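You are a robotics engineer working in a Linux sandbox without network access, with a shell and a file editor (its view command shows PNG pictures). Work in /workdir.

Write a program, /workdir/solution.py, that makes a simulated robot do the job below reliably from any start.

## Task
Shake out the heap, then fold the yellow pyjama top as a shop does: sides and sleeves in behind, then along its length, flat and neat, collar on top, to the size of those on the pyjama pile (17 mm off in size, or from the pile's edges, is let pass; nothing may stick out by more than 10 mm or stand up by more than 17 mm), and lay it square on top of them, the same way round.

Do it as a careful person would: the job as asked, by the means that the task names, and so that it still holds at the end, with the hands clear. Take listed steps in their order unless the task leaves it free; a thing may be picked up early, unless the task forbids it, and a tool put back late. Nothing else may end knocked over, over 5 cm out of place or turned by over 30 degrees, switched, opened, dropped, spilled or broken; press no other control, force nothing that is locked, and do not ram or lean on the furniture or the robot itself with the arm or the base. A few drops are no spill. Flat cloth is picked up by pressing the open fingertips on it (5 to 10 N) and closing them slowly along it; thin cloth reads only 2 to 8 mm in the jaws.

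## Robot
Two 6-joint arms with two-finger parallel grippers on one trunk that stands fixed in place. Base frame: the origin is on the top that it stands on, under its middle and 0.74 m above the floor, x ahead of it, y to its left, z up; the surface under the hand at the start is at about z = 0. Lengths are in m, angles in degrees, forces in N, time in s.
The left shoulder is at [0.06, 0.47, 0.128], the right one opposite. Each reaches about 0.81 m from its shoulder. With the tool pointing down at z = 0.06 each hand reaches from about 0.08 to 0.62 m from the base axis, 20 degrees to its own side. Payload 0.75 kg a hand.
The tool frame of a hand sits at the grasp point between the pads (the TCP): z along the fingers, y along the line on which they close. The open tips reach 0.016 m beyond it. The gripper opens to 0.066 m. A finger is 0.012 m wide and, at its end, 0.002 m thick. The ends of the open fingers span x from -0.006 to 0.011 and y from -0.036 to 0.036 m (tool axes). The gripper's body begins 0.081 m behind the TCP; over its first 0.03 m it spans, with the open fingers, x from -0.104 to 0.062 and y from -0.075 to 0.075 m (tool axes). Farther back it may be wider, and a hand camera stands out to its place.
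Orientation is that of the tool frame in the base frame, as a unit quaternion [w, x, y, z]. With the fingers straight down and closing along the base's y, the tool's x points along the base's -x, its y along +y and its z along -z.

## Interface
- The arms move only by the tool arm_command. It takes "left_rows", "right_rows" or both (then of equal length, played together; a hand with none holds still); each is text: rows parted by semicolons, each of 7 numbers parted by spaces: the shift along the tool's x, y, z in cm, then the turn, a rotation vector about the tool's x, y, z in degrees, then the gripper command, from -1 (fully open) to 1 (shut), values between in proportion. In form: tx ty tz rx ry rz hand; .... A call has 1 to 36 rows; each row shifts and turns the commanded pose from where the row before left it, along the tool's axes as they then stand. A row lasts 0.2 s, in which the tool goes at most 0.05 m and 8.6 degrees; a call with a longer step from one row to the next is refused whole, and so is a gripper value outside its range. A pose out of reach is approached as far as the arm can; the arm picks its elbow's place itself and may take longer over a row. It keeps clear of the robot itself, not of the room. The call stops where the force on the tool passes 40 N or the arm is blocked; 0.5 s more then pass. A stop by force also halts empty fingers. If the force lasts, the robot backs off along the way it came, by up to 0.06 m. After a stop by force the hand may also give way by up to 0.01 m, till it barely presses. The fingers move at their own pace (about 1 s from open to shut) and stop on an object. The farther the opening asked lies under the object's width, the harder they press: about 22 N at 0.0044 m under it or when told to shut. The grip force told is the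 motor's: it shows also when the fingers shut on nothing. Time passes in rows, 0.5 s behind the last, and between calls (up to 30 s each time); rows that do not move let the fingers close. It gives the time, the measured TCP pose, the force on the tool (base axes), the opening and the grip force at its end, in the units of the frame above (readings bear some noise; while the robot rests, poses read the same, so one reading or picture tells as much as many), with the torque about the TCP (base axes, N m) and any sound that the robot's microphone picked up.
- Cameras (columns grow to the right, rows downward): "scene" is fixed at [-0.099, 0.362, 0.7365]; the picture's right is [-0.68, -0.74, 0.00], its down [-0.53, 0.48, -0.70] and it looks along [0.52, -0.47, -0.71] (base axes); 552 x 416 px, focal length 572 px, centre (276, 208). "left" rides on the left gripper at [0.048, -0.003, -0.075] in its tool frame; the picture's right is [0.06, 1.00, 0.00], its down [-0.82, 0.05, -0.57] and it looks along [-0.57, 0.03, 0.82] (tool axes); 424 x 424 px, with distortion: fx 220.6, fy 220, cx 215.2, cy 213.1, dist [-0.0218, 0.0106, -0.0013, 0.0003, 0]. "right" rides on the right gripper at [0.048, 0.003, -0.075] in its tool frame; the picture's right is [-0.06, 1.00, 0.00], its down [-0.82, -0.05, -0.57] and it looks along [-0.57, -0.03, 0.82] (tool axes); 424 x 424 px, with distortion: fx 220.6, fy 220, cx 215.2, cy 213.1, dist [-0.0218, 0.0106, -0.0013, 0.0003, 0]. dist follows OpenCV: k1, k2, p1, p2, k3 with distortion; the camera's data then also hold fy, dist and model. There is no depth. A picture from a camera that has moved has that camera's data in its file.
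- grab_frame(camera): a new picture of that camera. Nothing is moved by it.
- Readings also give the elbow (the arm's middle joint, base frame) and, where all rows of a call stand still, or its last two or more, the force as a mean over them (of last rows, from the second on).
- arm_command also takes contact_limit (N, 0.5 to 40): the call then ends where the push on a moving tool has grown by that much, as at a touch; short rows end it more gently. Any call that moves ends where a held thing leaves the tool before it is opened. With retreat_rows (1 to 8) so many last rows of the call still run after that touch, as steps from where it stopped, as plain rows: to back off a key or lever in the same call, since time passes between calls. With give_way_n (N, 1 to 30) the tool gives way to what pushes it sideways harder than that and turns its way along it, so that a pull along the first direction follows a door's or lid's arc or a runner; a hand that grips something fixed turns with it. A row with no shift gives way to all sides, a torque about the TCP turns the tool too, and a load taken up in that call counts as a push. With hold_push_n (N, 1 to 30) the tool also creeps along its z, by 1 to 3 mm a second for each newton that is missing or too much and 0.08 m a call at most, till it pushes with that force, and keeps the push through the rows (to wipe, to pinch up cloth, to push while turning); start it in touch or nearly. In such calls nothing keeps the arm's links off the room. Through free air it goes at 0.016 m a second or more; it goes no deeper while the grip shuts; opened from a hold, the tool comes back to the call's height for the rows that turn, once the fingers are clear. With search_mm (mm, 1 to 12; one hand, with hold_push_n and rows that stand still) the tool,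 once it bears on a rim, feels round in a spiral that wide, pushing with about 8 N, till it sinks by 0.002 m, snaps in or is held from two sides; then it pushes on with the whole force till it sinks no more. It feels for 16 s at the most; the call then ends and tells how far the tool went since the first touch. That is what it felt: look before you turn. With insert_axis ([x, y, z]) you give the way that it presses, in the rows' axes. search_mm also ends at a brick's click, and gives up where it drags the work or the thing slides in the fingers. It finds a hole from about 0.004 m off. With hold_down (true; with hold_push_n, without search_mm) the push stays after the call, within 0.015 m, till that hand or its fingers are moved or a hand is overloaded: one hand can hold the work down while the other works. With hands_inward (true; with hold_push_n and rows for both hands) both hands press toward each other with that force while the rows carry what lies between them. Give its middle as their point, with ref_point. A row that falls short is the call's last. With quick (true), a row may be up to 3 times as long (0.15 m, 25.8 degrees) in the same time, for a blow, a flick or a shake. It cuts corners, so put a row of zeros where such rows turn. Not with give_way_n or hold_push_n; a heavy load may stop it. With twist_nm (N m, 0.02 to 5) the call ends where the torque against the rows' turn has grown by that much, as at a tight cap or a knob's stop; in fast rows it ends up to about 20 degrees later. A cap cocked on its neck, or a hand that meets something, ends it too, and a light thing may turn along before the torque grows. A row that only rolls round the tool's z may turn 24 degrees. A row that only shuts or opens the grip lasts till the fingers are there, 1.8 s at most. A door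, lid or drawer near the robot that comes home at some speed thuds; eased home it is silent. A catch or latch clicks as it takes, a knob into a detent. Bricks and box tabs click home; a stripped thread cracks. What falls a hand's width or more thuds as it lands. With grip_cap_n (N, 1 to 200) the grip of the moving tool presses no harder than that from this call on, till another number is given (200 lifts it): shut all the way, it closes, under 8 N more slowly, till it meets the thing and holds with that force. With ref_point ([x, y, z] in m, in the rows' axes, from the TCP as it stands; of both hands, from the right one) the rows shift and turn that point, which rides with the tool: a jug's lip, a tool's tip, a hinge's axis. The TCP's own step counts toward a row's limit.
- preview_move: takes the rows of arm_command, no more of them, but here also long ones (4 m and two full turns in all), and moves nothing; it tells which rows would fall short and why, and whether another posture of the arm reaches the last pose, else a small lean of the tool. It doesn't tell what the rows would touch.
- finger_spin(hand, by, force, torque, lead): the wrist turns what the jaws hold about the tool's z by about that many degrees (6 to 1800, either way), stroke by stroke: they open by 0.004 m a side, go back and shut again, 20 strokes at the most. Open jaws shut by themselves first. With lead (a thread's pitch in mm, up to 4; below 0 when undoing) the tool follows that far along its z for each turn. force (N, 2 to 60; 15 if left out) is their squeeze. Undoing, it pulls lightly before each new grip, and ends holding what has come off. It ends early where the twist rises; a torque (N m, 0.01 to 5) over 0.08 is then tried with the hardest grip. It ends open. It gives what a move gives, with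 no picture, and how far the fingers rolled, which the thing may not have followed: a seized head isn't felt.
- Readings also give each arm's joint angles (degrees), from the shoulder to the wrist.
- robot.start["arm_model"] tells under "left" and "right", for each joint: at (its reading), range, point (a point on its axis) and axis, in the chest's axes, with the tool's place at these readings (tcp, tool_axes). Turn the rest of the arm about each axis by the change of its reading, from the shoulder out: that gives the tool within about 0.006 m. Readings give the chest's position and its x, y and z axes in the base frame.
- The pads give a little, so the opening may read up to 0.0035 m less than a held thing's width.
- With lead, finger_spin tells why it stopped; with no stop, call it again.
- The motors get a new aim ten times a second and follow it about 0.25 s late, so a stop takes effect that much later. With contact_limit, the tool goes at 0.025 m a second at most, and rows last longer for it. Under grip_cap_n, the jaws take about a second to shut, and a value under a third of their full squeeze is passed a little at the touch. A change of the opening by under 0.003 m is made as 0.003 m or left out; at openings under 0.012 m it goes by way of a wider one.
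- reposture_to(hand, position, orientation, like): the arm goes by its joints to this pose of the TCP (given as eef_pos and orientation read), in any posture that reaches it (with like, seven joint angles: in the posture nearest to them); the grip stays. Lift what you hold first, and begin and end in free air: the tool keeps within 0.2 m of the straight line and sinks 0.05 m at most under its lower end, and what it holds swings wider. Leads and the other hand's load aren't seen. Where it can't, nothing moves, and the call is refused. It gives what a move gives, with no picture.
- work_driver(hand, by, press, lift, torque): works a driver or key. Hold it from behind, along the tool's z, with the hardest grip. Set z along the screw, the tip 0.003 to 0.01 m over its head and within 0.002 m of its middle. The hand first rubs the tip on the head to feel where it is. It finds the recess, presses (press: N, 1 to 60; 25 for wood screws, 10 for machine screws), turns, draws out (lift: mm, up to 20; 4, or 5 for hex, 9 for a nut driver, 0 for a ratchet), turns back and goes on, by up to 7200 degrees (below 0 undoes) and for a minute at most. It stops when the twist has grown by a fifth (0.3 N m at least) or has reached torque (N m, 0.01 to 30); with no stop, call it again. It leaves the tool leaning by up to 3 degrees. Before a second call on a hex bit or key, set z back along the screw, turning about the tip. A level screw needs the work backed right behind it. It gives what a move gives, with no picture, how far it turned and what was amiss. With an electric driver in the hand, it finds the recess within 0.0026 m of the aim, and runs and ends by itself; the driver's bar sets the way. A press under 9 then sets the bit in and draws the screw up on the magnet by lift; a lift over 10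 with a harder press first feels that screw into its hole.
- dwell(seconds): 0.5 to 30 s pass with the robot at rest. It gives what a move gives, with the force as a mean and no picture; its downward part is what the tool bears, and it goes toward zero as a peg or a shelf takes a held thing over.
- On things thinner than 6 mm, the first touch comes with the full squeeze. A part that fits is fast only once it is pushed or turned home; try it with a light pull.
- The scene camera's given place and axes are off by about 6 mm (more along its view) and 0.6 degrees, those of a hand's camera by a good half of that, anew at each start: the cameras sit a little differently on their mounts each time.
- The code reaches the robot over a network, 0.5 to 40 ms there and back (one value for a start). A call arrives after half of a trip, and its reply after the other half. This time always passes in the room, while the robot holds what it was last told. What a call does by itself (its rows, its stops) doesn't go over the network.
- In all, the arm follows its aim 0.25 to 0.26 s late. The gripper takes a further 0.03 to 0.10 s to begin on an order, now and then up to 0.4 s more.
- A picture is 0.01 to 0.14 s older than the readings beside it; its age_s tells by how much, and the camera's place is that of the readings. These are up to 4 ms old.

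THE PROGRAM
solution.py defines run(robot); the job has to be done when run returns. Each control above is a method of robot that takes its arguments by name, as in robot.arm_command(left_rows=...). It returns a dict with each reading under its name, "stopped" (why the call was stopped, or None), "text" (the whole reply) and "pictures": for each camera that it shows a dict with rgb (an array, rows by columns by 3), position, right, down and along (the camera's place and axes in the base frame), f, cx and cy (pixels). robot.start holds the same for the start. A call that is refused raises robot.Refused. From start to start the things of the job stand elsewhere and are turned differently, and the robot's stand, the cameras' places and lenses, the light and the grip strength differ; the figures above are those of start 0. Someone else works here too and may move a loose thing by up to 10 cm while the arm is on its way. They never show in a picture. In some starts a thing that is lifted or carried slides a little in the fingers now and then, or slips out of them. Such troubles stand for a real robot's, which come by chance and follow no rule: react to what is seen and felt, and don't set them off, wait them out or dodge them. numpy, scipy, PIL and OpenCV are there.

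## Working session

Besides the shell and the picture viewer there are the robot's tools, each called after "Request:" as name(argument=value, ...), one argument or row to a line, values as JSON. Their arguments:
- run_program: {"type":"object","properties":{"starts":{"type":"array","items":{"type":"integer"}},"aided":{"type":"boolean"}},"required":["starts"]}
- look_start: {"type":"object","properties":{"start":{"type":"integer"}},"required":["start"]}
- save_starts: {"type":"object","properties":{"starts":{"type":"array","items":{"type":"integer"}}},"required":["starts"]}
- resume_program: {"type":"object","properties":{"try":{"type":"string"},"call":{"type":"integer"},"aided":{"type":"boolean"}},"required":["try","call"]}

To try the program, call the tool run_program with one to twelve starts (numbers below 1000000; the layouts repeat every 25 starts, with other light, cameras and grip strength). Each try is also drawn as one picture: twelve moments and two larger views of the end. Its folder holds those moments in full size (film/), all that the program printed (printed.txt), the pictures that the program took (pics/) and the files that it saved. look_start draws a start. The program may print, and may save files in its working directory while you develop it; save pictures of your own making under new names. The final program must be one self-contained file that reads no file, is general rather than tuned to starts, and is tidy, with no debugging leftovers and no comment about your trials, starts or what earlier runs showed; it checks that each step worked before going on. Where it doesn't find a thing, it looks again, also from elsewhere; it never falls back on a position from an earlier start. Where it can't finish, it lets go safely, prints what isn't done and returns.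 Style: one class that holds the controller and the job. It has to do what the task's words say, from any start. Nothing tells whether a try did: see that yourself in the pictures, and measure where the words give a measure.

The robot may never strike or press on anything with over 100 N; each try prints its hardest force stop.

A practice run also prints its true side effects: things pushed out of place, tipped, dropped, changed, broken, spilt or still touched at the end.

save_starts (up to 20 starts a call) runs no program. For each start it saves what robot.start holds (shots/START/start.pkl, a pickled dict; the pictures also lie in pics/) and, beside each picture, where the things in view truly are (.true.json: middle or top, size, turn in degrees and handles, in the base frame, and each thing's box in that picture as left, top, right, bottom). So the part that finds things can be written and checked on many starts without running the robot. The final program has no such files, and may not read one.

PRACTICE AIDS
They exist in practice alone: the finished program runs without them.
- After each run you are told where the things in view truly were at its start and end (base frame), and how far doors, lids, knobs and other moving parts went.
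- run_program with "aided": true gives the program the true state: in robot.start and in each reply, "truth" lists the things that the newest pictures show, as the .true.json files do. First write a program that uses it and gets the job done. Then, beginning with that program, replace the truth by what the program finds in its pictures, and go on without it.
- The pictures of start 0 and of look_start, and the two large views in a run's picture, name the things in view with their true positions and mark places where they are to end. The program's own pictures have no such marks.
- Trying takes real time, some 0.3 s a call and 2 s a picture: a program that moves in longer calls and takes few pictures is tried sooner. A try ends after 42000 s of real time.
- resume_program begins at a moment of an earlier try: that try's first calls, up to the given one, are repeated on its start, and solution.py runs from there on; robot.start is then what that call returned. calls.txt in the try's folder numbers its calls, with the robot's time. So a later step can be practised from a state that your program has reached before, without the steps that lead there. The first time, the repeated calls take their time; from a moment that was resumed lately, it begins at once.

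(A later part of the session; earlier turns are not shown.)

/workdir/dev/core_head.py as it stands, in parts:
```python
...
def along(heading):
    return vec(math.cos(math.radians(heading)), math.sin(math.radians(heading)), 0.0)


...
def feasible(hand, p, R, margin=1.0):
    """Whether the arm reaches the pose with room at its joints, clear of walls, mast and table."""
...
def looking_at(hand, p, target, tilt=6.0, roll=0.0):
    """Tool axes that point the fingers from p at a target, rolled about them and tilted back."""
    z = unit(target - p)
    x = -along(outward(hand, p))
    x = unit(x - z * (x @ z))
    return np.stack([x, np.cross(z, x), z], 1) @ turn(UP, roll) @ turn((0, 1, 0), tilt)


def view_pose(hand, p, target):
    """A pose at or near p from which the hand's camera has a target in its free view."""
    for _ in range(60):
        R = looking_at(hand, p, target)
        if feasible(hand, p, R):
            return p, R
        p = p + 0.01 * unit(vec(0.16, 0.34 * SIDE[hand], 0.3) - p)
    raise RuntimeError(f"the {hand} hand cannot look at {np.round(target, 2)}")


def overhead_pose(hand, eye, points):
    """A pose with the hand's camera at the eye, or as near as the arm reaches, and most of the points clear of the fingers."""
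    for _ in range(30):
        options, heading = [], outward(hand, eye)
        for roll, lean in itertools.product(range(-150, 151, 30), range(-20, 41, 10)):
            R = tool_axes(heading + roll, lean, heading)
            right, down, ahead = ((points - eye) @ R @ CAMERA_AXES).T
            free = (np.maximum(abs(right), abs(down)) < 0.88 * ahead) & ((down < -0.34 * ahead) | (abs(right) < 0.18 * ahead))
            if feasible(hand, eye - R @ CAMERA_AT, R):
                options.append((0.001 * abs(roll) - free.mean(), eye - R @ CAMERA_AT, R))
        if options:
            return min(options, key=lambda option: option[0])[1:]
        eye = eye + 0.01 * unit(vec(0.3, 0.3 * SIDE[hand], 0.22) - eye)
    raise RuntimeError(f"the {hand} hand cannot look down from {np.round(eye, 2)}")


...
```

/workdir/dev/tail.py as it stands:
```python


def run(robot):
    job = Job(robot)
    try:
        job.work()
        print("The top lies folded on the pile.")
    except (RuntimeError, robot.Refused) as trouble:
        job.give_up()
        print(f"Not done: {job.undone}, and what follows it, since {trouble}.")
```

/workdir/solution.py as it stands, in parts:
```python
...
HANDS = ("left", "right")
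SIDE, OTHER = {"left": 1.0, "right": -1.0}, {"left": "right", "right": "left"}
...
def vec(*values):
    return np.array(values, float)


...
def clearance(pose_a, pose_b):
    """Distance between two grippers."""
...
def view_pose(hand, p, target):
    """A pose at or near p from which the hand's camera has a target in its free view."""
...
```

```bash
cd /workdir/dev; cat core_see.py; cat devrun.py v11.py
```

```text
def cells_to_table(cells):
    """Table coordinates of OpenCV points (column, row) of the plan view."""
    return PLAN_CORNER + CELL * np.asarray(cells, float).reshape(-1, 2)[:, ::-1]


def project(picture, points):
    """Pixels of points and their distance ahead of the camera."""
    local = (np.asarray(points, np.float32) - picture["place"].astype(np.float32)) @ picture["view"].astype(np.float32)
    depth = np.maximum(local[..., 2], 1e-3)
    x, y = np.clip(local[..., 0] / depth, -1.6, 1.6), np.clip(local[..., 1] / depth, -1.6, 1.6)
    K, (k1, k2, p1, p2, k3) = lens(picture)
    r2 = x * x + y * y
    radial = 1 + r2 * (k1 + r2 * (k2 + r2 * k3))
    u = K[0, 0] * (x * radial + 2 * p1 * x * y + p2 * (r2 + 2 * x * x)) + K[0, 2]
    v = K[1, 1] * (y * radial + p1 * (r2 + 2 * y * y) + 2 * p2 * x * y) + K[1, 2]
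    return np.stack([u, v], -1).astype(np.float32), depth


def plan_points(height, step=1):
    rows, columns = np.mgrid[:PLAN_SHAPE[0]:step, :PLAN_SHAPE[1]:step]
    return np.stack([PLAN_CORNER[0] + CELL * rows, PLAN_CORNER[1] + CELL * columns, np.full(rows.shape, height)], -1).astype(np.float32)


def colour_layers(picture):
    """Per pixel, from 0 to 255: yellow cloth, the pile's top, white print, and not hidden by the robot.

    Colours are judged against the wood of the table in the same picture.
    """
    def chroma(blur):
        smooth = cv2.GaussianBlur(picture["rgb"].astype(np.float32), (0, 0), blur)
        log = np.log(smooth + 3)
        return np.stack([log[..., 0] - log[..., 1], log[..., 1] - log[..., 2], smooth.max(2)], -1)

    fine, coarse, fingers = chroma(0.7), chroma(1.6), finger_mask(picture)
    on_table = cv2.remap(coarse * (1 - fingers)[..., None], project(picture, plan_points(0.0, 3))[0], None, cv2.INTER_NEAREST)
    warm = on_table[(on_table[..., 0] > 0.08) & (on_table[..., 1] > 0.2) & (on_table[..., 2] > 35)]
    if len(warm) < 50:
        return np.zeros(fingers.shape + (4,), np.uint8)
    tint = warm[:, 1] - warm[:, 0]
    wood = np.median(warm[tint < np.percentile(tint, 15) + 0.16], 0)
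    red, yellow = fine[..., 0] - wood[0], fine[..., 1] - wood[1]
    neutral = (np.abs(coarse[..., 0] - wood[0] + 0.25) < 0.22) & (np.abs(coarse[..., 1] - wood[1] + 0.42) < 0.25)
    robot = (neutral & (coarse[..., 2] < 0.55 * wood[2])) | (coarse[..., 2] < 0.2 * wood[2])
    hidden = cv2.dilate(cv2.morphologyEx(robot.astype(np.uint8), cv2.MORPH_OPEN, square(5)) | fingers,
                        square(7))
    cloth = np.clip((yellow - red - 0.05) / 0.26, 0, 1) * (red > -0.3) * (yellow > 0)
    pile = np.clip((-red - 0.2) / 0.35, 0, 1) * np.clip((yellow + 0.8) / 0.2, 0, 1)
    white = (yellow < -0.25) & (red > -0.42) & (fine[..., 2] > 0.85 * wood[2])
    return (255 * np.stack([cloth, pile, white, 1 - hidden], -1)).round().astype(np.uint8)


def plan_views(pictures, height):
    """Each picture's colour layers laid on a level plane, and how much each cell of it counts."""
    points = plan_points(height)
    for picture in pictures:
        pixels, depth = project(picture, points)
        flat = cv2.remap(picture["layers"], pixels, None, cv2.INTER_LINEAR) / np.float32(255)
        steep = (picture["place"][2] - height) / np.linalg.norm(points - picture["place"].astype(np.float32), axis=2)
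        yield flat[..., :3], (flat[..., 3] > 0.99) * np.clip(steep - 0.35, 0, 1) ** 2 / depth ** 2 * picture.get("trust", 1)


def plan(pictures, height):
    """The blended plan view: layers for cloth, pile and print, and where anything was seen."""
    blend = total = 0
    for layers, weight in plan_views(pictures, height):
        blend, total = blend + layers * weight[..., None], total + weight
    return blend / (total[..., None] + 1e-9), total > 0


def square(size):
    return np.ones((size, size), np.uint8)


def area(mask):
    return float(mask.sum()) * CELL ** 2


def centre_of(patch):
    return vec(*cells_to_table(cv2.findNonZero(patch)).mean(0), 0.0)


def largest_patch(mask):
    """The largest connected part of a mask, with its holes filled."""
    mask = cv2.morphologyEx(mask.astype(np.uint8), cv2.MORPH_OPEN, square(3))
    contours = cv2.findContours(mask, cv2.RETR_EXTERNAL, cv2.CHAIN_APPROX_NONE)[0]
    patch = np.zeros(mask.shape, np.uint8)
    if contours:
        cv2.drawContours(patch, [max(contours, key=cv2.contourArea)], -1, 1, cv2.FILLED)
    return patch


def outline(patch):
    """Points on the table round a patch."""
    contours = cv2.findContours(patch, cv2.RETR_EXTERNAL, cv2.CHAIN_APPROX_NONE)[0]
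    if not contours:
        raise RuntimeError("the cloth is not to be seen")
    return cells_to_table(max(contours, key=len))


def cloth_in(pictures, height):
    """The yellow top in plan: its patch, the white print on it, and whether all of its edge is in view."""
    layers, seen = plan(pictures, height)
    yellow = largest_patch(layers[..., 0] > 0.5)
    hull = cv2.fillConvexPoly(np.zeros_like(yellow), cv2.convexHull(cv2.findNonZero(yellow)), 1) if yellow.any() else yellow
    white = cv2.morphologyEx((layers[..., 2] > 0.5).astype(np.uint8), cv2.MORPH_OPEN, square(3)) & hull
    patch = largest_patch(cv2.morphologyEx(yellow | white, cv2.MORPH_CLOSE, square(3)))
    return {"patch": patch, "white": white, "height": height,
            "whole": area(patch) > 0.01 and area(cv2.dilate(patch, square(5)) & (1 - patch) & ~seen) < 0.0002}


def bared(cloth, pictures):
    """How much of the place where the cloth was seen shows none in newer pictures."""
    layers, seen = plan(pictures, cloth["height"])
    inside = cv2.erode(cloth["patch"], square(13)) & (1 - cv2.dilate(cloth["white"], square(21)))
    return area(cv2.morphologyEx(inside & seen & (np.maximum(layers[..., 0], layers[..., 2]) < 0.2), cv2.MORPH_OPEN, square(9)))


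def footprint(pictures, height=0.006):
    """The part of the table that a heap covers from all sides."""
    return largest_patch(sum(weight * ((np.maximum(layers[..., 0], layers[..., 2]) < 0.3) - 0.12)
                             for layers, weight in plan_views(pictures, height)) < 0)


def distance_field(patch):
    """A function that tells how far points lie outside a patch (below zero: inside)."""
    field = cv2.distanceTransform(1 - patch, cv2.DIST_L2, 5) - cv2.distanceTransform(patch, cv2.DIST_L2, 5)
    field = CELL * (field - 0.5 * np.sign(field))
    return lambda points: map_coordinates(field, ((np.asarray(points)[:, :2] - PLAN_CORNER) / CELL).T, order=1, mode="nearest")


def tip_of(patch, point, radius=0.035):
    """The direction in which the cloth spreads from a point of its outline."""
    near = cells_to_table(cv2.findNonZero(patch)) - point[:2]
    return unit(vec(*near[np.linalg.norm(near, axis=1) < radius].mean(0), 0.0))


def far_ends(patch):
    """The two points of a patch that lie farthest apart."""
    hull = [vec(*point, 0) for point in cv2.convexHull(outline(patch).astype(np.float32)).reshape(-1, 2)]
    return max(itertools.combinations(hull, 2), key=lambda two: np.linalg.norm(two[0] - two[1]))


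def extreme(patch, heading):
    """The point of a patch that lies farthest toward a heading."""
    edge = outline(patch)
    return vec(*edge[np.argmax(edge @ along(heading)[:2])], 0)


def corners_toward(patch, heading):
    """The two corners of a patch's end toward a heading, far enough apart for both hands."""
    for skew in (45, 58, 68):
        corners = extreme(patch, heading - skew), extreme(patch, heading + skew)
        if np.linalg.norm(corners[0] - corners[1]) > 0.11:
            return corners
    return far_ends(patch)


def spot(end, length, aside, height=0.0):
    """A point given by its distance from a square end, along the cloth and to the left of that."""
    return end["middle"] + length * along(end["heading"]) + aside * along(end["heading"] + 90) + height * UP


def seen_from(end, points):
    """Distances of table points from a square end, along the cloth and to the left of that."""
    return (np.asarray(points)[..., :2] - end["middle"][:2]) @ np.stack([along(end["heading"]), along(end["heading"] + 90)], 1)[:2]


def square_end(patch, width, depth, near=None):
    """The end of a patch that is most like the end of a strip of this width, with straight sides `depth` long.

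    Gives its middle, the heading into the cloth, its width, the share of its edges that lie as they should,
    the length of the patch and its outline as seen from there.
    """
    distance = distance_field(patch)
    across, down = np.linspace(-0.45, 0.45, 31), np.linspace(0.012, depth, 20)

    def misses(x):
        end = {"middle": vec(x[0], x[1], 0), "heading": 1000 * x[2]}
        return distance(np.vstack([spot(end, 0.0, x[3] * across[:, None])] + [spot(end, down[:, None], side * x[3] / 2) for side in (-1, 1)]))

    edge = outline(patch)
    centre = centre_of(patch)[:2]
    corners = cv2.approxPolyDP(cv2.convexHull(edge.astype(np.float32)), 0.004, True).reshape(-1, 2)
    guesses = []
    for a, b in itertools.permutations(corners.astype(float), 2):
        heading = heading_of(b - a) + 90
        if 0.6 * width < np.linalg.norm(b - a) < 1.25 * width and along(heading)[:2] @ (centre - a) > 0:
            if near is None or abs(wrapped(heading - near)) < 35:
                guesses.append(vec(*(a + b) / 2, heading / 1000, np.linalg.norm(b - a)))
    fits = []
    for x in sorted(guesses, key=lambda x: np.minimum(np.abs(misses(x)), 0.03).sum())[:6]:
        for scale in (0.01, 0.003):
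            x = least_squares(misses, x, loss="cauchy", f_scale=scale, x_scale=0.01, diff_step=1e-3, max_nfev=25).x
        fit = np.mean(1 / (1 + (misses(x) / 0.007) ** 4))
        fits.append((fit - 2 * abs(x[3] - width), {"middle": vec(x[0], x[1], 0), "heading": wrapped(1000 * x[2]), "width": x[3], "fit": fit}))
    if not fits:
        return None
    end = max(fits, key=lambda item: item[0])[1]
    local = seen_from(end, edge)
    return dict(end, length=local[np.abs(local[:, 1]) < 0.085, 0].max() + CELL / 2, local=local)


def breadth(local, side, length):
    """How far an outline, as seen from a square end, reaches to one side at a distance from that end."""
    apart = np.abs(local[:, 0] - length)
    return (side * local[apart < apart.min() + 0.004, 1]).max()


def cross_section(local, length):
    """The middle and the width of an outline at a distance from a square end."""
    left, right = breadth(local, 1, length), breadth(local, -1, length)
    return (left - right) / 2, left + right


def cuff_of(local, side):
    """The place, along and aside, at which to take the cuff of an outline."""
    length = local[side * local[:, 1] > (side * local[:, 1]).max() - 0.004, 0].mean() - 0.012
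    return length, breadth(local, side, length)


def collar_tips(local):
    """By hand, the ends of the collar in an outline."""
    chest = local[np.abs(local[:, 0] - local[:, 0].max() + 0.06) < 0.02, 1]
    middle, tips = (chest.max() + chest.min()) / 2, {}
    for hand in HANDS:
        aside = SIDE[hand] * (local[:, 1] - middle)
        tips[hand] = local[np.argmax(local[:, 0] - 10 * (aside - 0.058) ** 2 - (aside < 0.045))]
    return tips


def pile_in(pictures):
    """The pile's top: its middle, the heading of its collar, its size and its outline; None if it does not show."""
    layers = plan(pictures, PILE_TOP - 0.002)[0]
    patch = largest_patch(layers[..., 1] > 0.5)
    moon = patch & (layers[..., 2] > 0.5)
    end = square_end(patch, 0.18, 0.17, heading_of(centre_of(patch) - centre_of(moon))) if moon.any() else None
    return end and dict(end, middle=spot(end, end["length"] / 2, 0), length=end["length"] + RIM, width=end["width"] + RIM,
                        outline=outline(patch))


def overhangs(pile, local):
    """How far an outline, as seen from the pile, reaches beyond its edges: [[collar, fold], [left, right]]."""
    return np.stack([local.max(0), -local.min(0)], 1) - vec(pile["length"], pile["width"])[:, None] / 2


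def fault_of(pile, local):
    """What is amiss with the outline of the top on the pile, if anything."""
    beyond = overhangs(pile, local)
    if np.abs(beyond.sum(1)).max() > LEEWAY:
        return "the top has not come to the pile's size"
    if np.abs(beyond).max() > LEEWAY:
        return "the top has not come to lie square on the pile"
    edges = [[breadth(local[:, ::-1], -1, aside) - pile["length"] / 2 for aside in np.linspace(-0.07, 0.07, 15)]]
    edges += [[breadth(local, side, length) - pile["width"] / 2 for length in np.linspace(-0.09, 0.06, 15)] for side in (1, -1)]
    if np.min(edges) < -2 * LEEWAY or np.max(np.max(edges, 1) - np.median(edges, 1)) > 0.011:
        return "an edge of the top is not straight"
    return None



import inspect, os, pickle, time, traceback
TAGS = {"see_heap": "heap", "see_top": "top", "see_sides": "sides", "see_strip": "strip", "see_pack": "pack", "see_stack": "laid", "find_pile": "pile", "find_stack": "final", "see_tangle": "tangle"}
STAGES = ("spread_heap", "shake_open", "lay_by_hem", "lay_across", "smooth_sleeve", "fold_point", "fold_length", "lay_on_pile", "slide", "put_down", "draw_out", "pat", "fetch")


def caller(names):
    return next((f.function for f in inspect.stack(0) if f.function in names), "?")


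def brief(d):
    return {k: np.round(v, 3) if isinstance(v, (float, np.floating, np.ndarray)) else v for k, v in d.items() if k not in ("local", "outline", "patch", "white")} if isinstance(d, dict) else d


class Dev(Job):
    def __init__(self, robot):
        super().__init__(robot)
        self.log, self.t0, self.n, self.last_truth, self.calls = open("log.txt", "a"), time.time(), 0, None, 0
        self.piles, self.attempt = {}, 0
        np.set_printoptions(precision=4, suppress=True, linewidth=250, legacy="1.25")
        for name in ("square_end", "bared", "overhangs", "straight", "way_into_reach", "fault_of"):
            globals()[name] = self.logged(globals().setdefault("_" + name, globals()[name]), name)
        for name in ("see_top", "find_pile", "find_stack", "see_pack"):
            setattr(self, name, self.logged(getattr(self, name), name))
        globals()["print"] = lambda *a, **k: __import__("builtins").print(*a, **k) if k else (self.note("PRINT", *a), __import__("builtins").print(*a))

    def logged(self, f, name):
        def g(*a, **k):
            out = f(*a, **k)
            self.note(name.upper(), brief(out))
            return out
        return g

    def note(self, *things):
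        print(f"[{self.reply['time_s']:.1f} {time.time() - self.t0:.0f} #{self.calls}]", *things, file=self.log, flush=True)

    def see_truth(self, reply):
        for t in reply.get("truth") or []:
            if "yellow" in t["name"]: self.last_truth = t
            elif "folded" in t["name"]: self.piles[t["centre"][2] > 0.02] = (t["centre"], t["yaw"])

    def fold_and_stack(self):
        self.attempt += 1
        v = variant(self.s, self.attempt); globals().update(v); self.note("ATTEMPT", self.attempt, v)
        super().fold_and_stack()
        self.note("GOOD", self.attempt)
        if self.attempt <= FORCED and time.time() - self.t0 < CAP - 4500: raise RuntimeError("forced")

    def send(self, paths, **options):
        if time.time() - self.t0 > CAP: raise TimeoutError("cap")
        stopped = super().send(paths, **options)
        self.calls += 1
        self.see_truth(self.reply)
        self.note("  ", len(next(iter(paths.values()))), options or "", *(f"{h[0]} {self.tips(h).round(3)} e{(1000 * (self.reading(h)[0] - self.sent[h][0])).round()} F{self.reply[h + '_force']} g{self.gap(h)}" for h in paths), stopped or "")
        if stopped: self.note("STOP", caller(STAGES), stopped)
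        return stopped

    def press_and_close(self, hand, *a):
        super().press_and_close(hand, *a)
        self.note("PINCH", caller(STAGES), hand, self.gap(hand))

    def carry(self, *legs, **options):
        super().carry(*legs, **options)
        if caller(STAGES) in ("lay_on_pile", "shake_open", "draw_out", "fetch"): self.glance(caller(STAGES)[:5])

    def put_down(self):
        self.note("PUT DOWN", traceback.format_exc()); self.glance("mishap")
        super().put_down()

    def settle(self, hand):
        super().settle(hand); self.calls += 1

    def take(self, camera):
        reply = self.robot.grab_frame(camera=camera); self.calls += 1
        self.see_truth(reply)
        robot, self.robot = self.robot, type("R", (), {"grab_frame": staticmethod(lambda camera: reply)})
        picture = super().take(camera)
        self.robot = robot
        return picture

    def survey(self, *a):
        return self.keep(TAGS.get(caller(TAGS), "x"), super().survey(*a))

    def look_down(self, *a):
        return self.keep(TAGS.get(caller(TAGS), "x"), super().look_down(*a))

    def look_over_edges(self, *a):
        return self.keep("laid", super().look_over_edges(*a))

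    def keep(self, tag, pictures):
        self.n += 1
        pickle.dump(dict(pics=[{k: v for k, v in p.items() if k != "layers"} for p in pictures], truth=self.last_truth, piles=self.piles, errors=self.errors, pile=self.pile, home=self.home), open(f"k{self.n:03d}_{tag}.pkl", "wb"))
        self.note("KEEP", self.n, tag, {k: v for k, v in (self.last_truth or {}).items() if k not in ("name", "box")}, "PILES", self.piles)
        return pictures

    def glance(self, tag):
        self.keep("g_" + tag, [self.take(c) for c in ("scene",) + HANDS])


def run(robot):
    job = Dev(robot)
    global AIDED
    AIDED = "truth" in robot.start or "fk_" in os.getcwd()
    s = int(os.getcwd().split("start")[-1].split("_")[0]) if AIDED else 0
    job.s = s; globals().update(variant(s, 0))
    try:
        job.work(); print("done")
    except (RuntimeError, robot.Refused) as e:
        job.note(traceback.format_exc()); print("failed", e); job.give_up()
    except Exception as e:
        job.note(traceback.format_exc()); print("BUG", e)
    print(s, "real", round(time.time() - job.t0))


def variant(s, attempt):
    order = [0, 2, 3, 4, 5, 7, 8, 11, 14, 15, 20, 23]
    k = (order.index(s % 25) if s % 25 in order else s % 12) + max(0, attempt - 1)
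    v = dict(ATTEMPTS=2, FORCED=1, CAP=10000) if AIDED else dict(ATTEMPTS=5, FORCED=0, CAP=40000)
    v.update(EXTRA_LENGTH=(0.02, 0.024)[k % 2])
    return v
```

```bash
cd /workdir/dev; cp job.py old/job_029.py; cp core_head.py old/core_head_029.py; cp core_see.py old/core_see_029.py; ls /tmp/*.py | head -50; cat fk; cat fake2.py; cat /tmp/lf.py
```

```text
/tmp/a.py
/tmp/col.py
/tmp/cw.py
/tmp/cw2.py
/tmp/dbg.py
/tmp/dbg2.py
/tmp/g.py
/tmp/h.py
/tmp/hc.py
/tmp/hem.py
/tmp/hh.py
/tmp/lf.py
/tmp/ll.py
/tmp/mem.py
/tmp/pb.py
/tmp/pe.py
/tmp/prof.py
/tmp/rec.py
/tmp/sd.py
/tmp/t.py
/tmp/t1.py
/tmp/t2.py
/tmp/t3.py
/tmp/t4.py
/tmp/t5.py
/tmp/tk.py
/tmp/tri.py
/tmp/wall.py
#!/bin/bash
cd /workdir; python3 dev/fake2.py 0 1 2 3 4 5 6 7 8 9 10 11 12 > /tmp/a.txt 2>&1 & python3 dev/fake2.py 13 14 15 16 17 18 19 20 21 22 23 24 > /tmp/b.txt 2>&1; wait
cat /tmp/a.txt /tmp/b.txt | cut -c1-130 | uniq -w 25 | grep -v "pretend\|^done\| real \|slipped or caught\.$" | paste -sd' ' | sed 's/releases [0-9]*/\n/g' | grep -n -v "^ *sim time [0-9]* $"
"""kinematic stand-in with a flat painted world"""
import random, pickle, sys, os, glob, json, numpy as np, cv2
from scipy.spatial.transform import Rotation as Rot
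src = open('/workdir/solution.py').read(); ns = {}; exec(src, ns); globals().update({k: v for k, v in ns.items() if not k.startswith('__')})
def shirt(kind, hem, heading):
    e = {"middle": vec(*hem, 0), "heading": heading}
    h = {"flat": [(0, .162), (.25, .162), (.245, .22), (.33, .236), (.375, .155), (.43, .058), (.41, 0)],
         "flop": [(0, .162), (.2, .162), (.26, .24), (.28, .22), (.28, 0)], "strip": [(0, .095), (.41, .095), (.43, .058), (.41, 0)],
         "laid": [(0, .095), (.21, .095), (.229, .058), (.21, 0)], "pack": [(.19, .095), (.41, .095), (.43, .058), (.41, 0)]}[kind]
    P = np.array([spot(e, *q, {"laid": 0.056, "pack": 0.014, "strip": 0.009}.get(kind, 0)) for q in h + [(a, -b) for a, b in h[::-1]]])
    return P, [spot(e, .015, .15), spot(e, .015, -.15), spot(e, .32, -.25), spot(e, .32, .25)]
class Fake:
    class Refused(Exception): pass
    def __init__(s, n):
        s.start = pickle.load(open(f'/workdir/shots/{n}/start.pkl', 'rb')); s.cur = dict(s.start); s.t = 0; s.n = n
        s.P = {h: (np.array(s.start[h + '_eef_pos']), Rot.from_quat(np.roll(s.start[h + '_orientation'], -1))) for h in HANDS}
        s.mount = {}
        for h in HANDS:
            p, R = s.P[h]; pic = s.start['pictures'][h]; s.mount[h] = (R.inv().apply(pic['position'] - p), R.inv().as_matrix() @ camera_axes(pic))
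        for f in glob.glob(f'/workdir/shots/{n}/pics/*.true.json'):
            for t in json.load(open(f))['things']:
                if 'folded' in t['name'] and t['centre'][2] > 0.025: s.pile = t
        s.B = n % 25 in (2, 5, 8, 9, 11, 12, 20, 21, 23); s.releases = 0; s.closed = False; s.low = 9; s.gap = 9
    def arm_command(s, quick=False, **kw):
        for h in HANDS:
            if h + '_rows' not in kw: continue
            p, R = s.P[h]; rows = [np.array(r.split(), float) for r in kw[h + '_rows'].split(';')]; k = 3 if quick else 1
            assert len(rows) <= 36
            for r in rows:
                assert np.linalg.norm(r[:3]) <= 5.0 * k and np.linalg.norm(r[3:6]) <= 8.6 * k and abs(r[6]) <= 1, r
                p = p + R.apply(r[:3] / 100); R = R * Rot.from_rotvec(r[3:6], degrees=True)
                if s.t > 3 and not feasible(h, p, R.as_matrix(), -0.5): print('infeasible', s.t, h, p.round(3), inverse_kinematics(h, p, R.as_matrix()))
            if 'hold_push_n' in kw: p = p + 0.008 * R.apply(kw.get('insert_axis', [0, 0, 1]))
            s.P[h] = (p, R); s.cur[h + '_eef_pos'] = list(p); s.cur[h + '_orientation'] = list(np.roll(R.as_quat(), 1)); s.cur[h + '_finger_gap'] = max(0.004, 0.033 * (1 - r[6]))
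            if 'hold_push_n' in kw: s.P[h] = (p + 0.005 * R.apply(kw.get('insert_axis', [0, 0, 1])), R)
            q = inverse_kinematics(h, p, R.as_matrix()) * JOINT_SIGN[h]; s.cur[h + '_joint angles'] = list(np.insert(q, 2, 0))
        closed = any(s.cur[h + '_finger_gap'] < 0.005 for h in HANDS); s.releases += s.closed and not closed; s.closed = closed
        s.t += 0.5 + 0.2 * len(rows); s.cur['time_s'] = s.t; s.cur['stopped'] = None
        if closed and 'hold_push_n' not in kw and random.random() < s.chance:
            s.cur['stopped'] = 'left the tool'; s.cur[random.choice([h for h in HANDS if s.cur[h + '_finger_gap'] < 0.005]) + '_finger_gap'] = 0.0
        return dict(s.cur)
    def reposture_to(s, hand, position, orientation, like=None):
        s.P[hand] = (np.array(position), Rot.from_quat(np.roll(orientation, -1))); s.t += 1
        return dict(s.cur)
    state = 'heap'; chance = float(os.environ.get('SLIP', 0))
    def world(s):
        k = s.state; hem, hd = (0.548, 0.05), 178
        if k == 'heap': return np.array([(.2, .07, 0), (.224, .156, 0), (.33, .14, 0), (.39, .02, 0), (.344, -.056, 0), (.25, -.03, 0)]), None, None
        if k == 'bunch': return np.array([(.2, .12, 0), (.3, .2, 0), (.55, .28, 0), (.6, .15, 0), (.5, .08, 0), (.3, .07, 0)]), None, None
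        if k == 'lay1': return (*shirt('flop', (0.49, 0.03), 176), vec(0.25, 0.04, 0) if s.B else None)
        if k == 'opened': return (*shirt('flop', (0.54, 0.09), 176), vec(0.3, 0.09, 0) if s.B else None)
        if k == 'across': return (*shirt('flop', (0.34, -0.03), 92), None)
        if k == 'near': return (*shirt('flat', (0.165, 0.05), 2), vec(0.42, 0.04, 0))
        if k == 'laid':
            e = {"middle": vec(*s.pile['centre'][:2], 0), "heading": s.pile['yaw'] + 90}
            return (*shirt('laid', spot(e, -0.1145, 0)[:2], e['heading']), spot(e, -0.04, 0, 0.056))
        return (*shirt(k, hem, hd), None)
    def grab_frame(s, camera):
        pic = dict(s.start['pictures'][camera])
        if camera in HANDS:
            p, R = s.P[camera]; pic['position'] = p + R.apply(s.mount[camera][0]); pic['right'], pic['down'], pic['along'] = (R.as_matrix() @ s.mount[camera][1]).T
        pic['place'], pic['view'] = np.array(pic['position']), camera_axes(pic)
        im = np.zeros_like(pic['rgb']); im[:] = (165, 120, 78)
        def fill(P, c):
            P = np.vstack([np.linspace(a, b, 20) for a, b in zip(P, np.roll(P, -1, 0))]); cv2.fillPoly(im, [np.round(project(pic, P)[0] * 8).astype('i4')], c, cv2.LINE_AA, 3)
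        disc = lambda c: np.array([c + 0.03 * along(a) for a in range(0, 360, 20)])
        e = {"middle": vec(*s.pile['centre'][:2], 0.04), "heading": s.pile['yaw'] + 90}
        fill(np.array([spot(e, *q) for q in ((-.11, .09), (.095, .09), (.11, .055), (.095, 0), (.11, -.055), (.095, -.09), (-.11, -.09))]), (60, 130, 120)); fill(disc(spot(e, -0.04, 0)), (220, 220, 215))
        P, own, moon = s.world(); fill(P, (175, 138, 58))
        if moon is not None: fill(disc(moon), (220, 220, 215))
        pic['rgb'] = im; s.t += 0.05
        return dict(s.cur, pictures={camera: pic}, truth=[dict(name='yellow', neck=[0,0,1], top_z=0, own_corners=0)])
def hook(r):
    J = ns['Job']
    def after(name, f):
        def g(self, *a):
            out = getattr(J, name)(self, *a); f(self, *a); return out
        setattr(ns['Dev'], name, g)
    to = lambda k: lambda self, *a: setattr(r, 'state', k)
    after('slide', lambda self, way: setattr(r, 'pile', dict(centre=self.pile['middle'], yaw=self.pile['heading'] - 90)))
    for name, k in dict(spread_heap='lay1', shake_open='opened', lay_across='across', fold_sides='strip', fold_length='pack', lay_on_pile='laid').items(): after(name, to(k))
    after('lay_by_hem', lambda self, top, side, far: setattr(r, 'state', 'flat' if far else 'near'))
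    def clear(self, patch):
        if caller_is('fetch'): r.state = 'bunch'
        else: J.check_clear(self, patch)
    caller_is = lambda n: sys._getframe(2).f_code.co_name == n
    ns['Dev'].check_clear = clear
    fails = [1] * int(os.environ.get('REDO', 0))
    def check(self, *a):
        if fails: fails.pop(); raise RuntimeError('pretend')
    after('true_up', check)
if __name__ == '__main__':
    ns['calibrate'] = lambda pics: ({c: np.zeros(12) for c in HANDS + ('scene',)}, {c: 9999 for c in HANDS + ('scene',)})
    for n in sys.argv[1:]:
        os.system(f'rm -rf /tmp/fk_start{n}; mkdir -p /tmp/fk_start{n}'); os.chdir(f'/tmp/fk_start{n}'); random.seed(int(n))
        r = Fake(int(n)); hook(r); ns['run'](r); sys.stdout.write(f'sim time {round(r.t)} releases {r.releases}\n')
exec(open('/workdir/dev/pf.py').read().split("if __name__=='__main__'")[0])
import re
def tips(line):
    return {h:np.array(x.split(),float) for h,x in re.findall(r' ([lr]) \[([^\]]*)\]',line)}
for run in sys.argv[1].split(','):
  for dd in sorted(glob.glob(f'/workdir/runs/{run}_start*'),key=lambda d:int(d.split('start')[1])):
    s=dd.split('start')[1]; L=open(dd+'/log.txt').read().split('\n')
    for i in [j for j,x in enumerate(L) if 'PINCH fold_length right' in x and 'PINCH' not in L[j+1] and len(tips(L[j+1]))==2]:
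        ks=[int(x.split('KEEP ')[1].split()[0]) for x in L[:i] if 'KEEP' in x and ' strip ' in x][-2:]
        k=ks[0] if run>='029' else ks[-1]
        d=load_keep(f'{dd}/k{k:03d}_strip.pkl'); e=square_end(cloth_in(d['pics'],0.009)['patch'],0.186,0.3,180)
        m0,w0=cross_section(e['local'],0.03); m1,w1=cross_section(e['local'],0.35)
        if run>='029':
            c=load_keep(f'{dd}/k{ks[1]:03d}_strip.pkl'); mc,wc=cross_section(seen_from(e,outline(footprint(c['pics'],0.009))),0.03)
        else: mc,wc=m0,w0
        jl=[j for j in range(i) if 'PINCH fold_length left' in L[j]][-1]
        a={**tips(L[jl-1]),**tips(L[i-1])}; b=tips(L[i+1]); r=tips(L[i+2])
        f=lambda t,m:mm([seen_from(e,t[h])[1]-m for h in 'rl'])
        kp=[int(x.split('KEEP ')[1].split()[0]) for x in L[i:] if 'KEEP' in x and ' pack ' in x]
        if not kp: continue
        kp=kp[0]
        p=load_keep(f'{dd}/k{kp:03d}_pack.pkl'); pl=seen_from(e,outline(footprint(p['pics'],0.012)))
        C=lambda d:np.array(sorted(seen_from(e,np.array(d['truth']['own_corners'][:2])).tolist(),key=lambda p:-p[1]))[:,1]
        print(s,'hem',mm([m0,w0]),'close',mm([mc,wc]),'chest',mm([m1,w1]),'| pinched R,L',f(a,mc),'carried',f(b,m1),'z',mm([b['r'][2],b['l'][2]]),'up',f(r,m1),'| corners',mm(C(d)-mc),'->',mm(C(p)-m1),'| strip mid',mm([cross_section(e['local'],u)[0]-m1 for u in (.1,.18,.25,.3)]),'w',mm([cross_section(e['local'],u)[1] for u in (.1,.18,.25,.3)]))
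```

```bash
cd /workdir/dev; ./mk tail.py; cp ../solution.py /tmp/sol_t.py; cat > /tmp/vp.py <<'E'
import sys; sys.path.insert(0,'/tmp')
from sol_t import *
for radius in (0.11,0.15,0.18,0.25):
    print("radius",radius)
    for x in np.arange(0.1,0.66,0.05):
        row=""
        for y in np.arange(0.4,-0.41,-0.05):
            centre=(x,y); level=0; height = min(0.38, level + 0.05 + 1.3 * radius); c="."
            for ahead, across in ((-1, -0.3), (0, 0.3), (1, 0.0)):
                ps={}
                for hand in HANDS:
                    try:
                        ps[hand]=view_pose(hand, vec(centre[0] - 0.03 + 0.4 * ahead * radius, centre[1] + (0.09 + 0.32 * radius) * SIDE[hand], height), vec(centre[0] + 0.55 * ahead * radius, centre[1] - across * radius * SIDE[hand], level))
                    except RuntimeError: c=hand[0].upper()
                if len(ps)==2 and clearance(ps['left'],ps['right'])<0.016 and c==".": c="x"
            row+=c
        print(round(x,2),row)
E
python3 /tmp/vp.py
```

```text
radius 0.11
0.1 LL.LLL...........
0.15 ...LLL...........
0.2 ...LLLL..........
0.25 ....LLL..........
0.3 ....LLL..........
0.35 .................
0.4 .................
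0.45 .................
0.5 .................
0.55 .................
0.6 .................
0.65 .................
radius 0.15
0.1 LL.LLL.........RR
0.15 LLLLLLL.........R
0.2 ...LLLL..........
0.25 ...LLLL..........
0.3 ....LLL..........
0.35 .................
0.4 .................
0.45 .................
0.5 .................
0.55 .................
0.6 .................
0.65 .................
radius 0.18
0.1 LLLLLL.........RR
0.15 LLLLLLL........RR
0.2 LLLLLLL........RR
0.25 ...LLLL..........
0.3 ....LLL..........
0.35 .................
0.4 .................
0.45 .................
0.5 .................
0.55 .................
0.6 .................
0.65 .................
radius 0.25
0.1 LLLLLLL......RRRR
0.15 LLLLLLL......RRRR
0.2 LLLLLL.......RRRR
0.25 LLLLLL........RRR
0.3 LLLLLLL........RR
0.35 .................
0.4 .................
0.45 .................
0.5 .................
0.55 .................
0.6 .................
0.65 .................
```

```bash
cd /workdir/dev; python3 - <<'E'
s=open('core_head.py').read()
old=s[s.index('def view_pose'):s.index('def overhead_pose')]
new='''def view_pose(hand, p, target):
    """A pose at or near p from which the hand's camera has a target in its free view."""
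    for refuge in (vec(0.16, 0.34 * SIDE[hand], 0.3), vec(0.14, 0.16 * SIDE[hand], 0.3), vec(0.2, 0.1 * SIDE[hand], 0.25)):
        for place in np.linspace(p, refuge, 2 + int(np.linalg.norm(refuge - p) / 0.01)):
            R = looking_at(hand, place, target)
            if feasible(hand, place, R):
                return place, R
    raise RuntimeError(f"the {hand} hand cannot look at {np.round(target, 2)}")


'''
open('core_head.py','w').write(s.replace(old,new))
E
./mk tail.py; cp ../solution.py /tmp/sol_t.py; python3 /tmp/vp.py
```

```text
radius 0.11
0.1 ...xxx...........
0.15 ...xxx...........
0.2 ...xxx...........
0.25 ....xx...........
0.3 ....xx...........
0.35 .................
0.4 .................
0.45 .................
0.5 .................
0.55 .................
0.6 .................
0.65 .................
radius 0.15
0.1 ...xxx...........
0.15 Lx.xxx...........
0.2 ...xxxx..........
0.25 ...xxxx..........
0.3 ....xx...........
0.35 .................
0.4 .................
0.45 .................
0.5 .................
0.55 .................
0.6 .................
0.65 .................
radius 0.18
0.1 LL..xx..........R
0.15 LL.xxx..........R
0.2 LL.xxx..........R
0.25 ...xxx...........
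0.3 ....xx...........
0.35 .................
0.4 .................
0.45 .................
0.5 .................
0.55 .................
0.6 .................
0.65 .................
radius 0.25
0.1 LLLLx........RRRR
0.15 LLLL.........RRRR
0.2 LLLL.........RRRR
0.25 LLLL..........RRR
0.3 LLLL...........RR
0.35 .................
0.4 .................
0.45 .................
0.5 .................
0.55 .................
0.6 .................
0.65 .................
```

```bash
cd /workdir/dev; python3 - <<'E'
s=open('core_head.py').read()
old=s[s.index('def view_pose'):s.index('def overhead_pose')]
new='''def view_pose(hand, p, target):
    """A pose at or near p from which the hand's camera has a target in its free view; failing that, a place ahead of the target."""
    refuge = vec(0.16, 0.34 * SIDE[hand], 0.3)
    for ahead in np.arange(0.0, 0.4, 0.03):
        for place in np.linspace(p + ahead * along(0), refuge, 2 + int(np.linalg.norm(refuge - p) / 0.01)):
            R = looking_at(hand, place, target + ahead * along(0))
            if feasible(hand, place, R):
                return place, R
    raise RuntimeError(f"the {hand} hand cannot look at {np.round(target, 2)}")


'''
open('core_head.py','w').write(s.replace(old,new))
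E
./mk tail.py; cp ../solution.py /tmp/sol_t.py; time python3 /tmp/vp.py
```

```text
radius 0.11
0.1 .................
0.15 .................
0.2 .................
0.25 .................
0.3 .................
0.35 .................
0.4 .................
0.45 .................
0.5 .................
0.55 .................
0.6 .................
0.65 .................
radius 0.15
0.1 .................
0.15 .................
0.2 .................
0.25 .................
0.3 .................
0.35 .................
0.4 .................
0.45 .................
0.5 .................
0.55 .................
0.6 .................
0.65 .................
radius 0.18
0.1 .................
0.15 .................
0.2 .................
0.25 .................
0.3 .................
0.35 .................
0.4 .................
0.45 .................
0.5 .................
0.55 .................
0.6 .................
0.65 .................
radius 0.25
0.1 .................
0.15 .................
0.2 .................
0.25 .................
0.3 .................
0.35 .................
0.4 .................
0.45 .................
0.5 .................
0.55 .................
0.6 .................
0.65 .................
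real	0m4.867s
user	0m4.618s
sys	0m0.049s
```

```bash
cd /workdir/dev; ./mk devrun.py v11.py; python3 /tmp/lf.py 029 2>&1 | cut -c1-260; python3 dw.py 029 | cut -c1-220
```

```text
126 hem  -2 158 close  -4 150 chest  -3 170 | pinched R,L  48 -57 carried  56 -54 z  28  34 up  58 -57 | corners  40 -11 ->  47  -3 | strip mid   2   4   3   2 w 162 166 168 168
131 hem  -1 157 close  -3 152 chest  -7 169 | pinched R,L  48 -58 carried  58 -56 z  31  33 up  61 -58 | corners  42   0 ->  40 -10 | strip mid   6   9   8   4 w 159 161 163 163
131 hem  -4 180 close  -3 178 chest  -2 176 | pinched R,L  65 -72 carried  70 -72 z  28  30 up  73 -72 | corners  28 -16 ->  50 -26 | strip mid   3   3   2   2 w 166 170 170 172
134 hem   2 134 close   0 130 chest  -9 160 | pinched R,L  41 -41 carried  46 -46 z  28  29 up  49 -48 | corners  10 -30 ->  31  -1 | strip mid   9   9  10   5 w 146 150 148 154
134 hem   1 155 close   0 153 chest  -2 173 | pinched R,L  52 -57 carried  57 -55 z  29  31 up  60 -58 | corners  22 -22 ->  43  -8 | strip mid   0   1   5   2 w 164 164 156 160
135 hem   1 164 close   1 160 chest  -3 178 | pinched R,L  56 -61 carried  61 -60 z  27  30 up  68 -60 | corners  15 -13 ->  22 -16 | strip mid   1   3   4   2 w 168 168 162 166
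135 hem   1 162 close   1 158 chest  -4 172 | pinched R,L  50 -59 carried  60 -59 z  30  30 up  63 -59 | corners  36  -7 ->  46 -11 | strip mid   3   4   7   3 w 164 164 158 166
137 hem   1 166 close   1 162 chest  -8 180 | pinched R,L  57 -63 carried  64 -60 z  26  33 up  68 -63 | corners  27  -6 ->  43 -13 | strip mid   6   8  10   5 w 168 170 166 174
137 hem   2 179 close   1 173 chest  -3 179 | pinched R,L  58 -68 carried  68 -67 z  27  27 up  71 -69 | corners  29 -21 ->  42 -20 | strip mid   2   2   3   2 w 174 181 177 177
138 hem  -1 179 close  -1 171 chest -11 177 | pinched R,L  57 -68 carried  70 -65 z  23  31 up  70 -68 | corners  40 -21 ->  46 -31 | strip mid  10  12  11   6 w 174 177 170 172
138 hem   0 168 close   1 162 chest  -3 170 | pinched R,L  55 -63 carried  61 -61 z  27  33 up  65 -65 | corners  58  -7 ->  61 -14 | strip mid   2   3   3   1 w 172 172 168 168
141 hem  -1 161 close  -4 155 chest  -4 169 | pinched R,L  48 -59 carried  59 -59 z  26  33 up  61 -57 | corners  28  -8 ->  28 -14 | strip mid   4   5   5   2 w 160 165 159 163
143 hem   0 169 close  -2 164 chest  -2 171 | pinched R,L  58 -63 carried  64 -61 z  29  32 up  67 -64 | corners  27 -12 ->  28 -17 | strip mid   1   2   3   2 w 162 165 163 168
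143 hem   0 167 close  -2 163 chest  -2 171 | pinched R,L  57 -62 carried  63 -60 z  28  30 up  67 -62 | corners  24 -10 ->  28 -13 | strip mid   3   4   2   2 w 163 165 165 167
144 hem  -1 150 close  -3 146 chest  -2 168 | pinched R,L  45 -54 carried  55 -52 z  30  34 up  58 -56 | corners  -1  -2 ->   8  -3 | strip mid   0   1   4   2 w 152 162 160 164
144 hem  -2 160 close  -3 151 chest -11 175 | pinched R,L  48 -57 carried  58 -53 z  31  33 up  61 -55 | corners  24  -7 ->  32 -15 | strip mid  11  13  11   5 w 159 160 161 171
146 hem  -1 160 close  -4 150 chest   7 178 | pinched R,L  47 -57 carried  56 -58 z  28  31 up  57 -58 | corners  42  -9 ->  57 -14 | strip mid  -6  -7  -9  -2 w 166 168 162 164
146 hem  -2 178 close  -1 172 chest   2 180 | pinched R,L  62 -66 carried  65 -67 z  30  32 up  67 -66 | corners  34 -26 ->  62 -27 | strip mid  -4  -1  -2  -2 w 176 176 176 178
147 hem  -1 164 close  -1 164 chest  -2 170 | pinched R,L  57 -64 carried  63 -63 z  29  35 up  65 -65 | corners   8 -17 ->  14 -25 | strip mid   3   3   3   1 w 156 164 164 168
131 -16   1 -11  13 ->  -1  -7  -8  13 | d  15  -8 way  22  19 at  42  39 g 77 73  neck  82  16 hem  57  40 d   8  13 cuffs d  20  13 z  42  32
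134 -21  -1  -3  -6 ->   3  -9  -3  -2 | d  24  -8 way  23  27 at  43  36 g 61 53  neck  85  12 hem  46  60 d  11   8 cuffs d  13   7 z  42  35
135 -26  21  -4  12 ->  10 -14   3  11 | d  36 -35 way  47  48 at  17  34 g 83 18  neck  71  37 hem  44  18 d  41  29 cuffs d  45  28 z  42  34
137 -12   4   5   2 ->   7  -2   8   5 | d  19  -6 way  22  21 at  50  49 g 43 71  neck 100  -3 hem  68  57 d   6   8 cuffs d   8   9 z  42  34
137 -18  11 -10  24 ->  11  -1  -8  25 | d  29 -12 way  31  30 at  46  35 g 34 62  neck  86  27 hem  55  53 d   2   9 cuffs d  18  11 z  40  34
138 -30   1   9  11 ->  -8 -15  12   9 | d  22 -16 way  29  32 at  29  28 g 77 77  neck  59  33 hem  49  29 d  22  21 cuffs d  25  18 z  43  33
138  -3   7   2   9 ->  -4   2   7   8 | d  -1  -6 way  14  15 at  36  65 g 68 22  neck  83  12 hem  43  48 d   3   0 cuffs d  15  -1 z  52  34
141 -14  -1  -2   8 ->  -2  -6   0   9 | d  12  -5 way  16  18 at  44  37 g 72 68  neck  81  21 hem  65  57 d  10   4 cuffs d  10   7 z  43  33
143 -23  13  -6   8 ->   5  -9   0   5 | d  28 -22 way  35  37 at  34  33 g 62 88  neck  75  42 hem  67  43 d  27  23 cuffs d  32  28 z  45  34
143 -27  10  -5  10 ->   2  -6   0   4 | d  29 -15 way  35  39 at  36  32 g 75 78  neck  76  33 hem  58  34 d  24  25 cuffs d  32  24 z  44  33
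144 -23  10  -5   7 ->   9  -4   0   5 | d  31 -14 way  32  36 at  27  35 g 44 65  neck  77  26 hem  57  32 d  13  10 cuffs d  32  16 z  40  31
147 -41  16   7  -5 ->  10 -16   9  -4 | d  51 -32 way  56  57 at  22  13 g 44 59  neck  59  46 hem  28  25 d  51  42 cuffs d  47  42 z  44  33
147  10 -18   9  -4 -> -16   0  14  -7 | d -26  18 way -23 -37 at  75  61 g 48 59  neck 106 -23 hem  81  68 d -21 -30 cuffs d -19 -22 z  33  34
147 -18   2  14  -7 ->   4 -10  17  -8 | d  21 -12 way  22  25 at  48  37 g 78 44  neck  81  19 hem  58  36 d   6  17 cuffs d  17  14 z  34  32
```

```bash
cd /workdir/dev; python3 pf.py 029 all all | cut -c1-200
```

```text
126 021 max -18  -6  -5  11 size -24   7 | fold -15 -11 | left -19 -14 | right  -1  10 | moon 0.0019 z  49 est  -5  -2  -1  -2 teal  -1 -168   0 -101
126 022 max -14  -5  -4  11 size -19   7 | fold -19  -8 | left -17  -8 | right  -3  10 | moon 0.0023 z  40 est  -5  -2  -1  -2 teal  -1 -180   0 -136
126 023 max -16  -4  -4  11 size -20   7 | fold -13  -8 | left -17  -8 | right  -3  10 | moon 0.0023 z  40 est  -5  -2  -1  -2 teal  -1 -170   0 -136
126 024 max -14  -4  -6  12 size -18   6 | fold -19  -6 | left -17 -11 | right  -3  10 | moon 0.0024 z  37 est  -5  -2  -1  -2 teal  -4 -194 -133  -3
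126 025 max -14  -4  -6  12 size -18   5 | fold -17  -6 | left -17  -9 | right  -3  10 | moon 0.0024 z  37 est  -5  -2  -1  -2 teal  -3 -194 -131  -3
126 026 max -14  -4  -6  12 size -18   5 | fold -19  -6 | left -17  -9 | right  -3  10 | moon 0.0024 z  37 est  -5  -2  -1  -2 teal  -2 -193 -133  -3
131 022 max -16  -2 -11  11 size -18   0 | fold -15  -5 | left -24 -16 | right  -1   6 | moon 0.0027 z  42 est  -2   0  -3  -2 teal   6 -18   4  -4
131 024 max   0 -10  -8  12 size -10   3 | fold -20 -12 | left -25 -14 | right   3   9 | moon 0.0026 z  32 est   2   1  -3  -2 teal -25 -11   2 -164
131 096 max -12  -9   3  -8 size -20  -5 | fold -16 -11 | left  -7  -1 | right -18 -12 | moon 0.0025 z  47 est   0   2  -3  -2 teal   6 -150  -4  -3
134 020 max -22  -2  -6  -3 size -24  -9 | fold -17  -3 | left -28 -16 | right  -8  -5 | moon 0.0024 z  42 est  -1  -4  -2  -2 teal   1 -151  -7   2
134 022 max   0 -11  -5  -1 size -11  -6 | fold -18 -13 | left -26 -16 | right  -6  -3 | moon 0.0025 z  35 est   0  -4  -2  -2 teal -143 -22  -6 -171
134 083 max -29   0  -5   4 size -29  -1 | fold -17  -2 | left -14  -8 | right  -9  -2 | moon 0.0029 z  43 est   1  -6  -1  -2 teal  -1 -179   1  -2
135 022 max -32  27  -5  14 size  -5   8 | fold   5  22 | left -54 -12 | right -30   7 | moon 0.0029 z  42 est  -9   0  -2  -2 teal   6 -139   2  -4
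135 024 max   5  -9   1  10 size  -5  11 | fold -15 -11 | left  -7  -2 | right -11   3 | moon 0.0025 z  34 est  -5   0  -2  -2 teal -210  -3 -18 -14
137 025 max -24  15   6   0 size  -9   6 | fold  -3   7 | left  -8   1 | right -21  -3 | moon 0.0026 z  42 est -11   2  -1  -1 teal   3 -173 -126  -3
137 027 max  -3   8   9   3 size   4  12 | fold  -8   3 | left -10   3 | right -13  -1 | moon 0.0026 z  34 est -10   2  -1  -1 teal -17 -184 -167  -3
137 083 max -25  17  -7  20 size  -8  13 | fold   1  15 | left -22 -11 | right -21  15 | moon 0.0027 z  40 est -10   3  -1  -1 teal   6 -144  -1  -2
137 085 max   4   5  -5  21 size   9  16 | fold  -2   4 | left -25 -11 | right  -1  20 | moon 0.0026 z  34 est  -7   3  -1  -1 teal -116 -14  -5 -160
137 086 max   4   6  -4  22 size  10  18 | fold  -2   4 | left -25 -11 | right  -1  20 | moon 0.0028 z  34 est  -7   3  -1  -1 teal -113 -18  -3 -162
138 022 max -30   1  15   5 size -29  20 | fold -10  -1 | left   0  10 | right -14   1 | moon 0.0023 z  43 est  -1   6  -1  -1 teal   3 -178   1  -2
138 024 max  -8 -17  18   2 size -24  21 | fold -33 -19 | left   6  15 | right -11  -3 | moon 0.0018 z  33 est   0   7  -1  -1 teal -208  -5 -16 -15
138 025 max  -7 -16  18   3 size -23  21 | fold -33 -18 | left   8  15 | right  -9   0 | moon 0.0018 z  33 est   0   7  -1  -1 teal -209  -4 -15 -18
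138 026 max  -5 -16  18   3 size -21  21 | fold -30 -18 | left   8  15 | right -10  -1 | moon 0.0017 z  32 est   0   7  -1  -1 teal -209  -4 -16 -24
138 027 max  -6 -16  17   4 size -22  22 | fold -30 -18 | left   8  14 | right  -9   0 | moon 0.0018 z  32 est   0   7  -1  -1 teal -209  -4 -15 -26
138 028 max  -4 -16  18   3 size -20  21 | fold -32 -18 | left   7  16 | right -10  -1 | moon 0.0018 z  31 est   1   7  -1  -1 teal -208  -5 -16 -26
138 074 max  -2   6   6   5 size   4  11 | fold  -8   2 | left  -7   4 | right  -9   2 | moon 0.0017 z  52 est  -6   2   0   0 teal  10 -173   6 -50
138 076 max  -2   0  11   3 size  -2  14 | fold -11  -1 | left   2   8 | right -13   1 | moon 0.0016 z  34 est   1   5   0   0 teal   3 -183   2 -141
141 021 max -21   5   0   4 size -16   4 | fold  -6   3 | left -13  -2 | right -19   0 | moon 0.0033 z  43 est  -7   3  -1  -3 teal   0 -173 -80  -2
141 023 max  -9   0   2   5 size -10   7 | fold  -5  -1 | left -11  -2 | right -22   1 | moon 0.0029 z  33 est  -7   3  -1  -3 teal -18 -173 -160  -3
143 033 max -26  14  -5   5 size -13   0 | fold   5  10 | left -15  -9 | right -33   0 | moon 0.0024 z  45 est  -6   2  -4  -4 teal   7 -162   1  -1
143 035 max   3  -9   1   2 size  -7   3 | fold -17 -12 | left -10  -7 | right -10  -1 | moon 0.0025 z  34 est  -1   2  -4  -4 teal -212   0 -33 -13
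143 079 max -31   9  -5   7 size -22   1 | fold   4   8 | left -14 -10 | right -32   3 | moon 0.0025 z  44 est  -7   1  -4  -4 teal   8 -140   2  -2
143 081 max   0  -8   1   1 size  -8   1 | fold -14 -10 | left  -3  -2 | right -11  -2 | moon 0.0023 z  33 est   0   2  -4  -4 teal -214   1 -17 -73
144 021 max -28  12 -13  11 size -16  -2 | fold -36  10 | left -34 -21 | right -10   9 | moon 0.0032 z  40 est  -6  -6  -3  -3 teal   5 -141   2  -3
144 023 max   5  -3  -7  10 size   2   3 | fold -16  -4 | left -25 -12 | right  -7   8 | moon 0.0025 z  31 est  -2  -6  -3  -3 teal -145 -16  -3 -170
146 021 max  -1  -8  21   5 size  -8  26 | fold -15 -10 | left  10  15 | right  -9   2 | moon 0.0013 z  51 est  -1   5   4   2 teal  -6 -183 -144  -3
147 022 max -40   8   7 -10 size -33  -4 | fold   0   6 | left -21   5 | right -45 -18 | moon 0.0027 z  44 est  -6   3  -7  -7 teal  13 -99  -1   0
147 024 max  10 -24   9 -10 size -14  -1 | fold -28 -25 | left -27   8 | right -24 -14 | moon 0.0027 z  33 est   4   3  -7  -7 teal -201   5  -9 -13
147 025 max   8 -24   9 -10 size -17  -1 | fold -27 -25 | left -27   8 | right -24 -14 | moon 0.0028 z  33 est   2   3  -7  -7 teal -200   3  -9 -13
147 027 max -17  -7  13 -13 size -24   0 | fold -23 -10 | left   6  12 | right -25 -17 | moon 0.0027 z  34 est   3   3  -7  -7 teal   5 -106 -29   0
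147 028 max -17  -7  13 -13 size -24   0 | fold -23 -10 | left   6  12 | right -25 -17 | moon 0.0027 z  34 est   5   3  -7  -7 teal  -2 -104 -81   0
147 030 max   5 -20  16 -13 size -15   3 | fold -25 -21 | left -16  15 | right -24 -17 | moon 0.0027 z  32 est   6   2  -7  -7 teal -206   5 -12 -13
```

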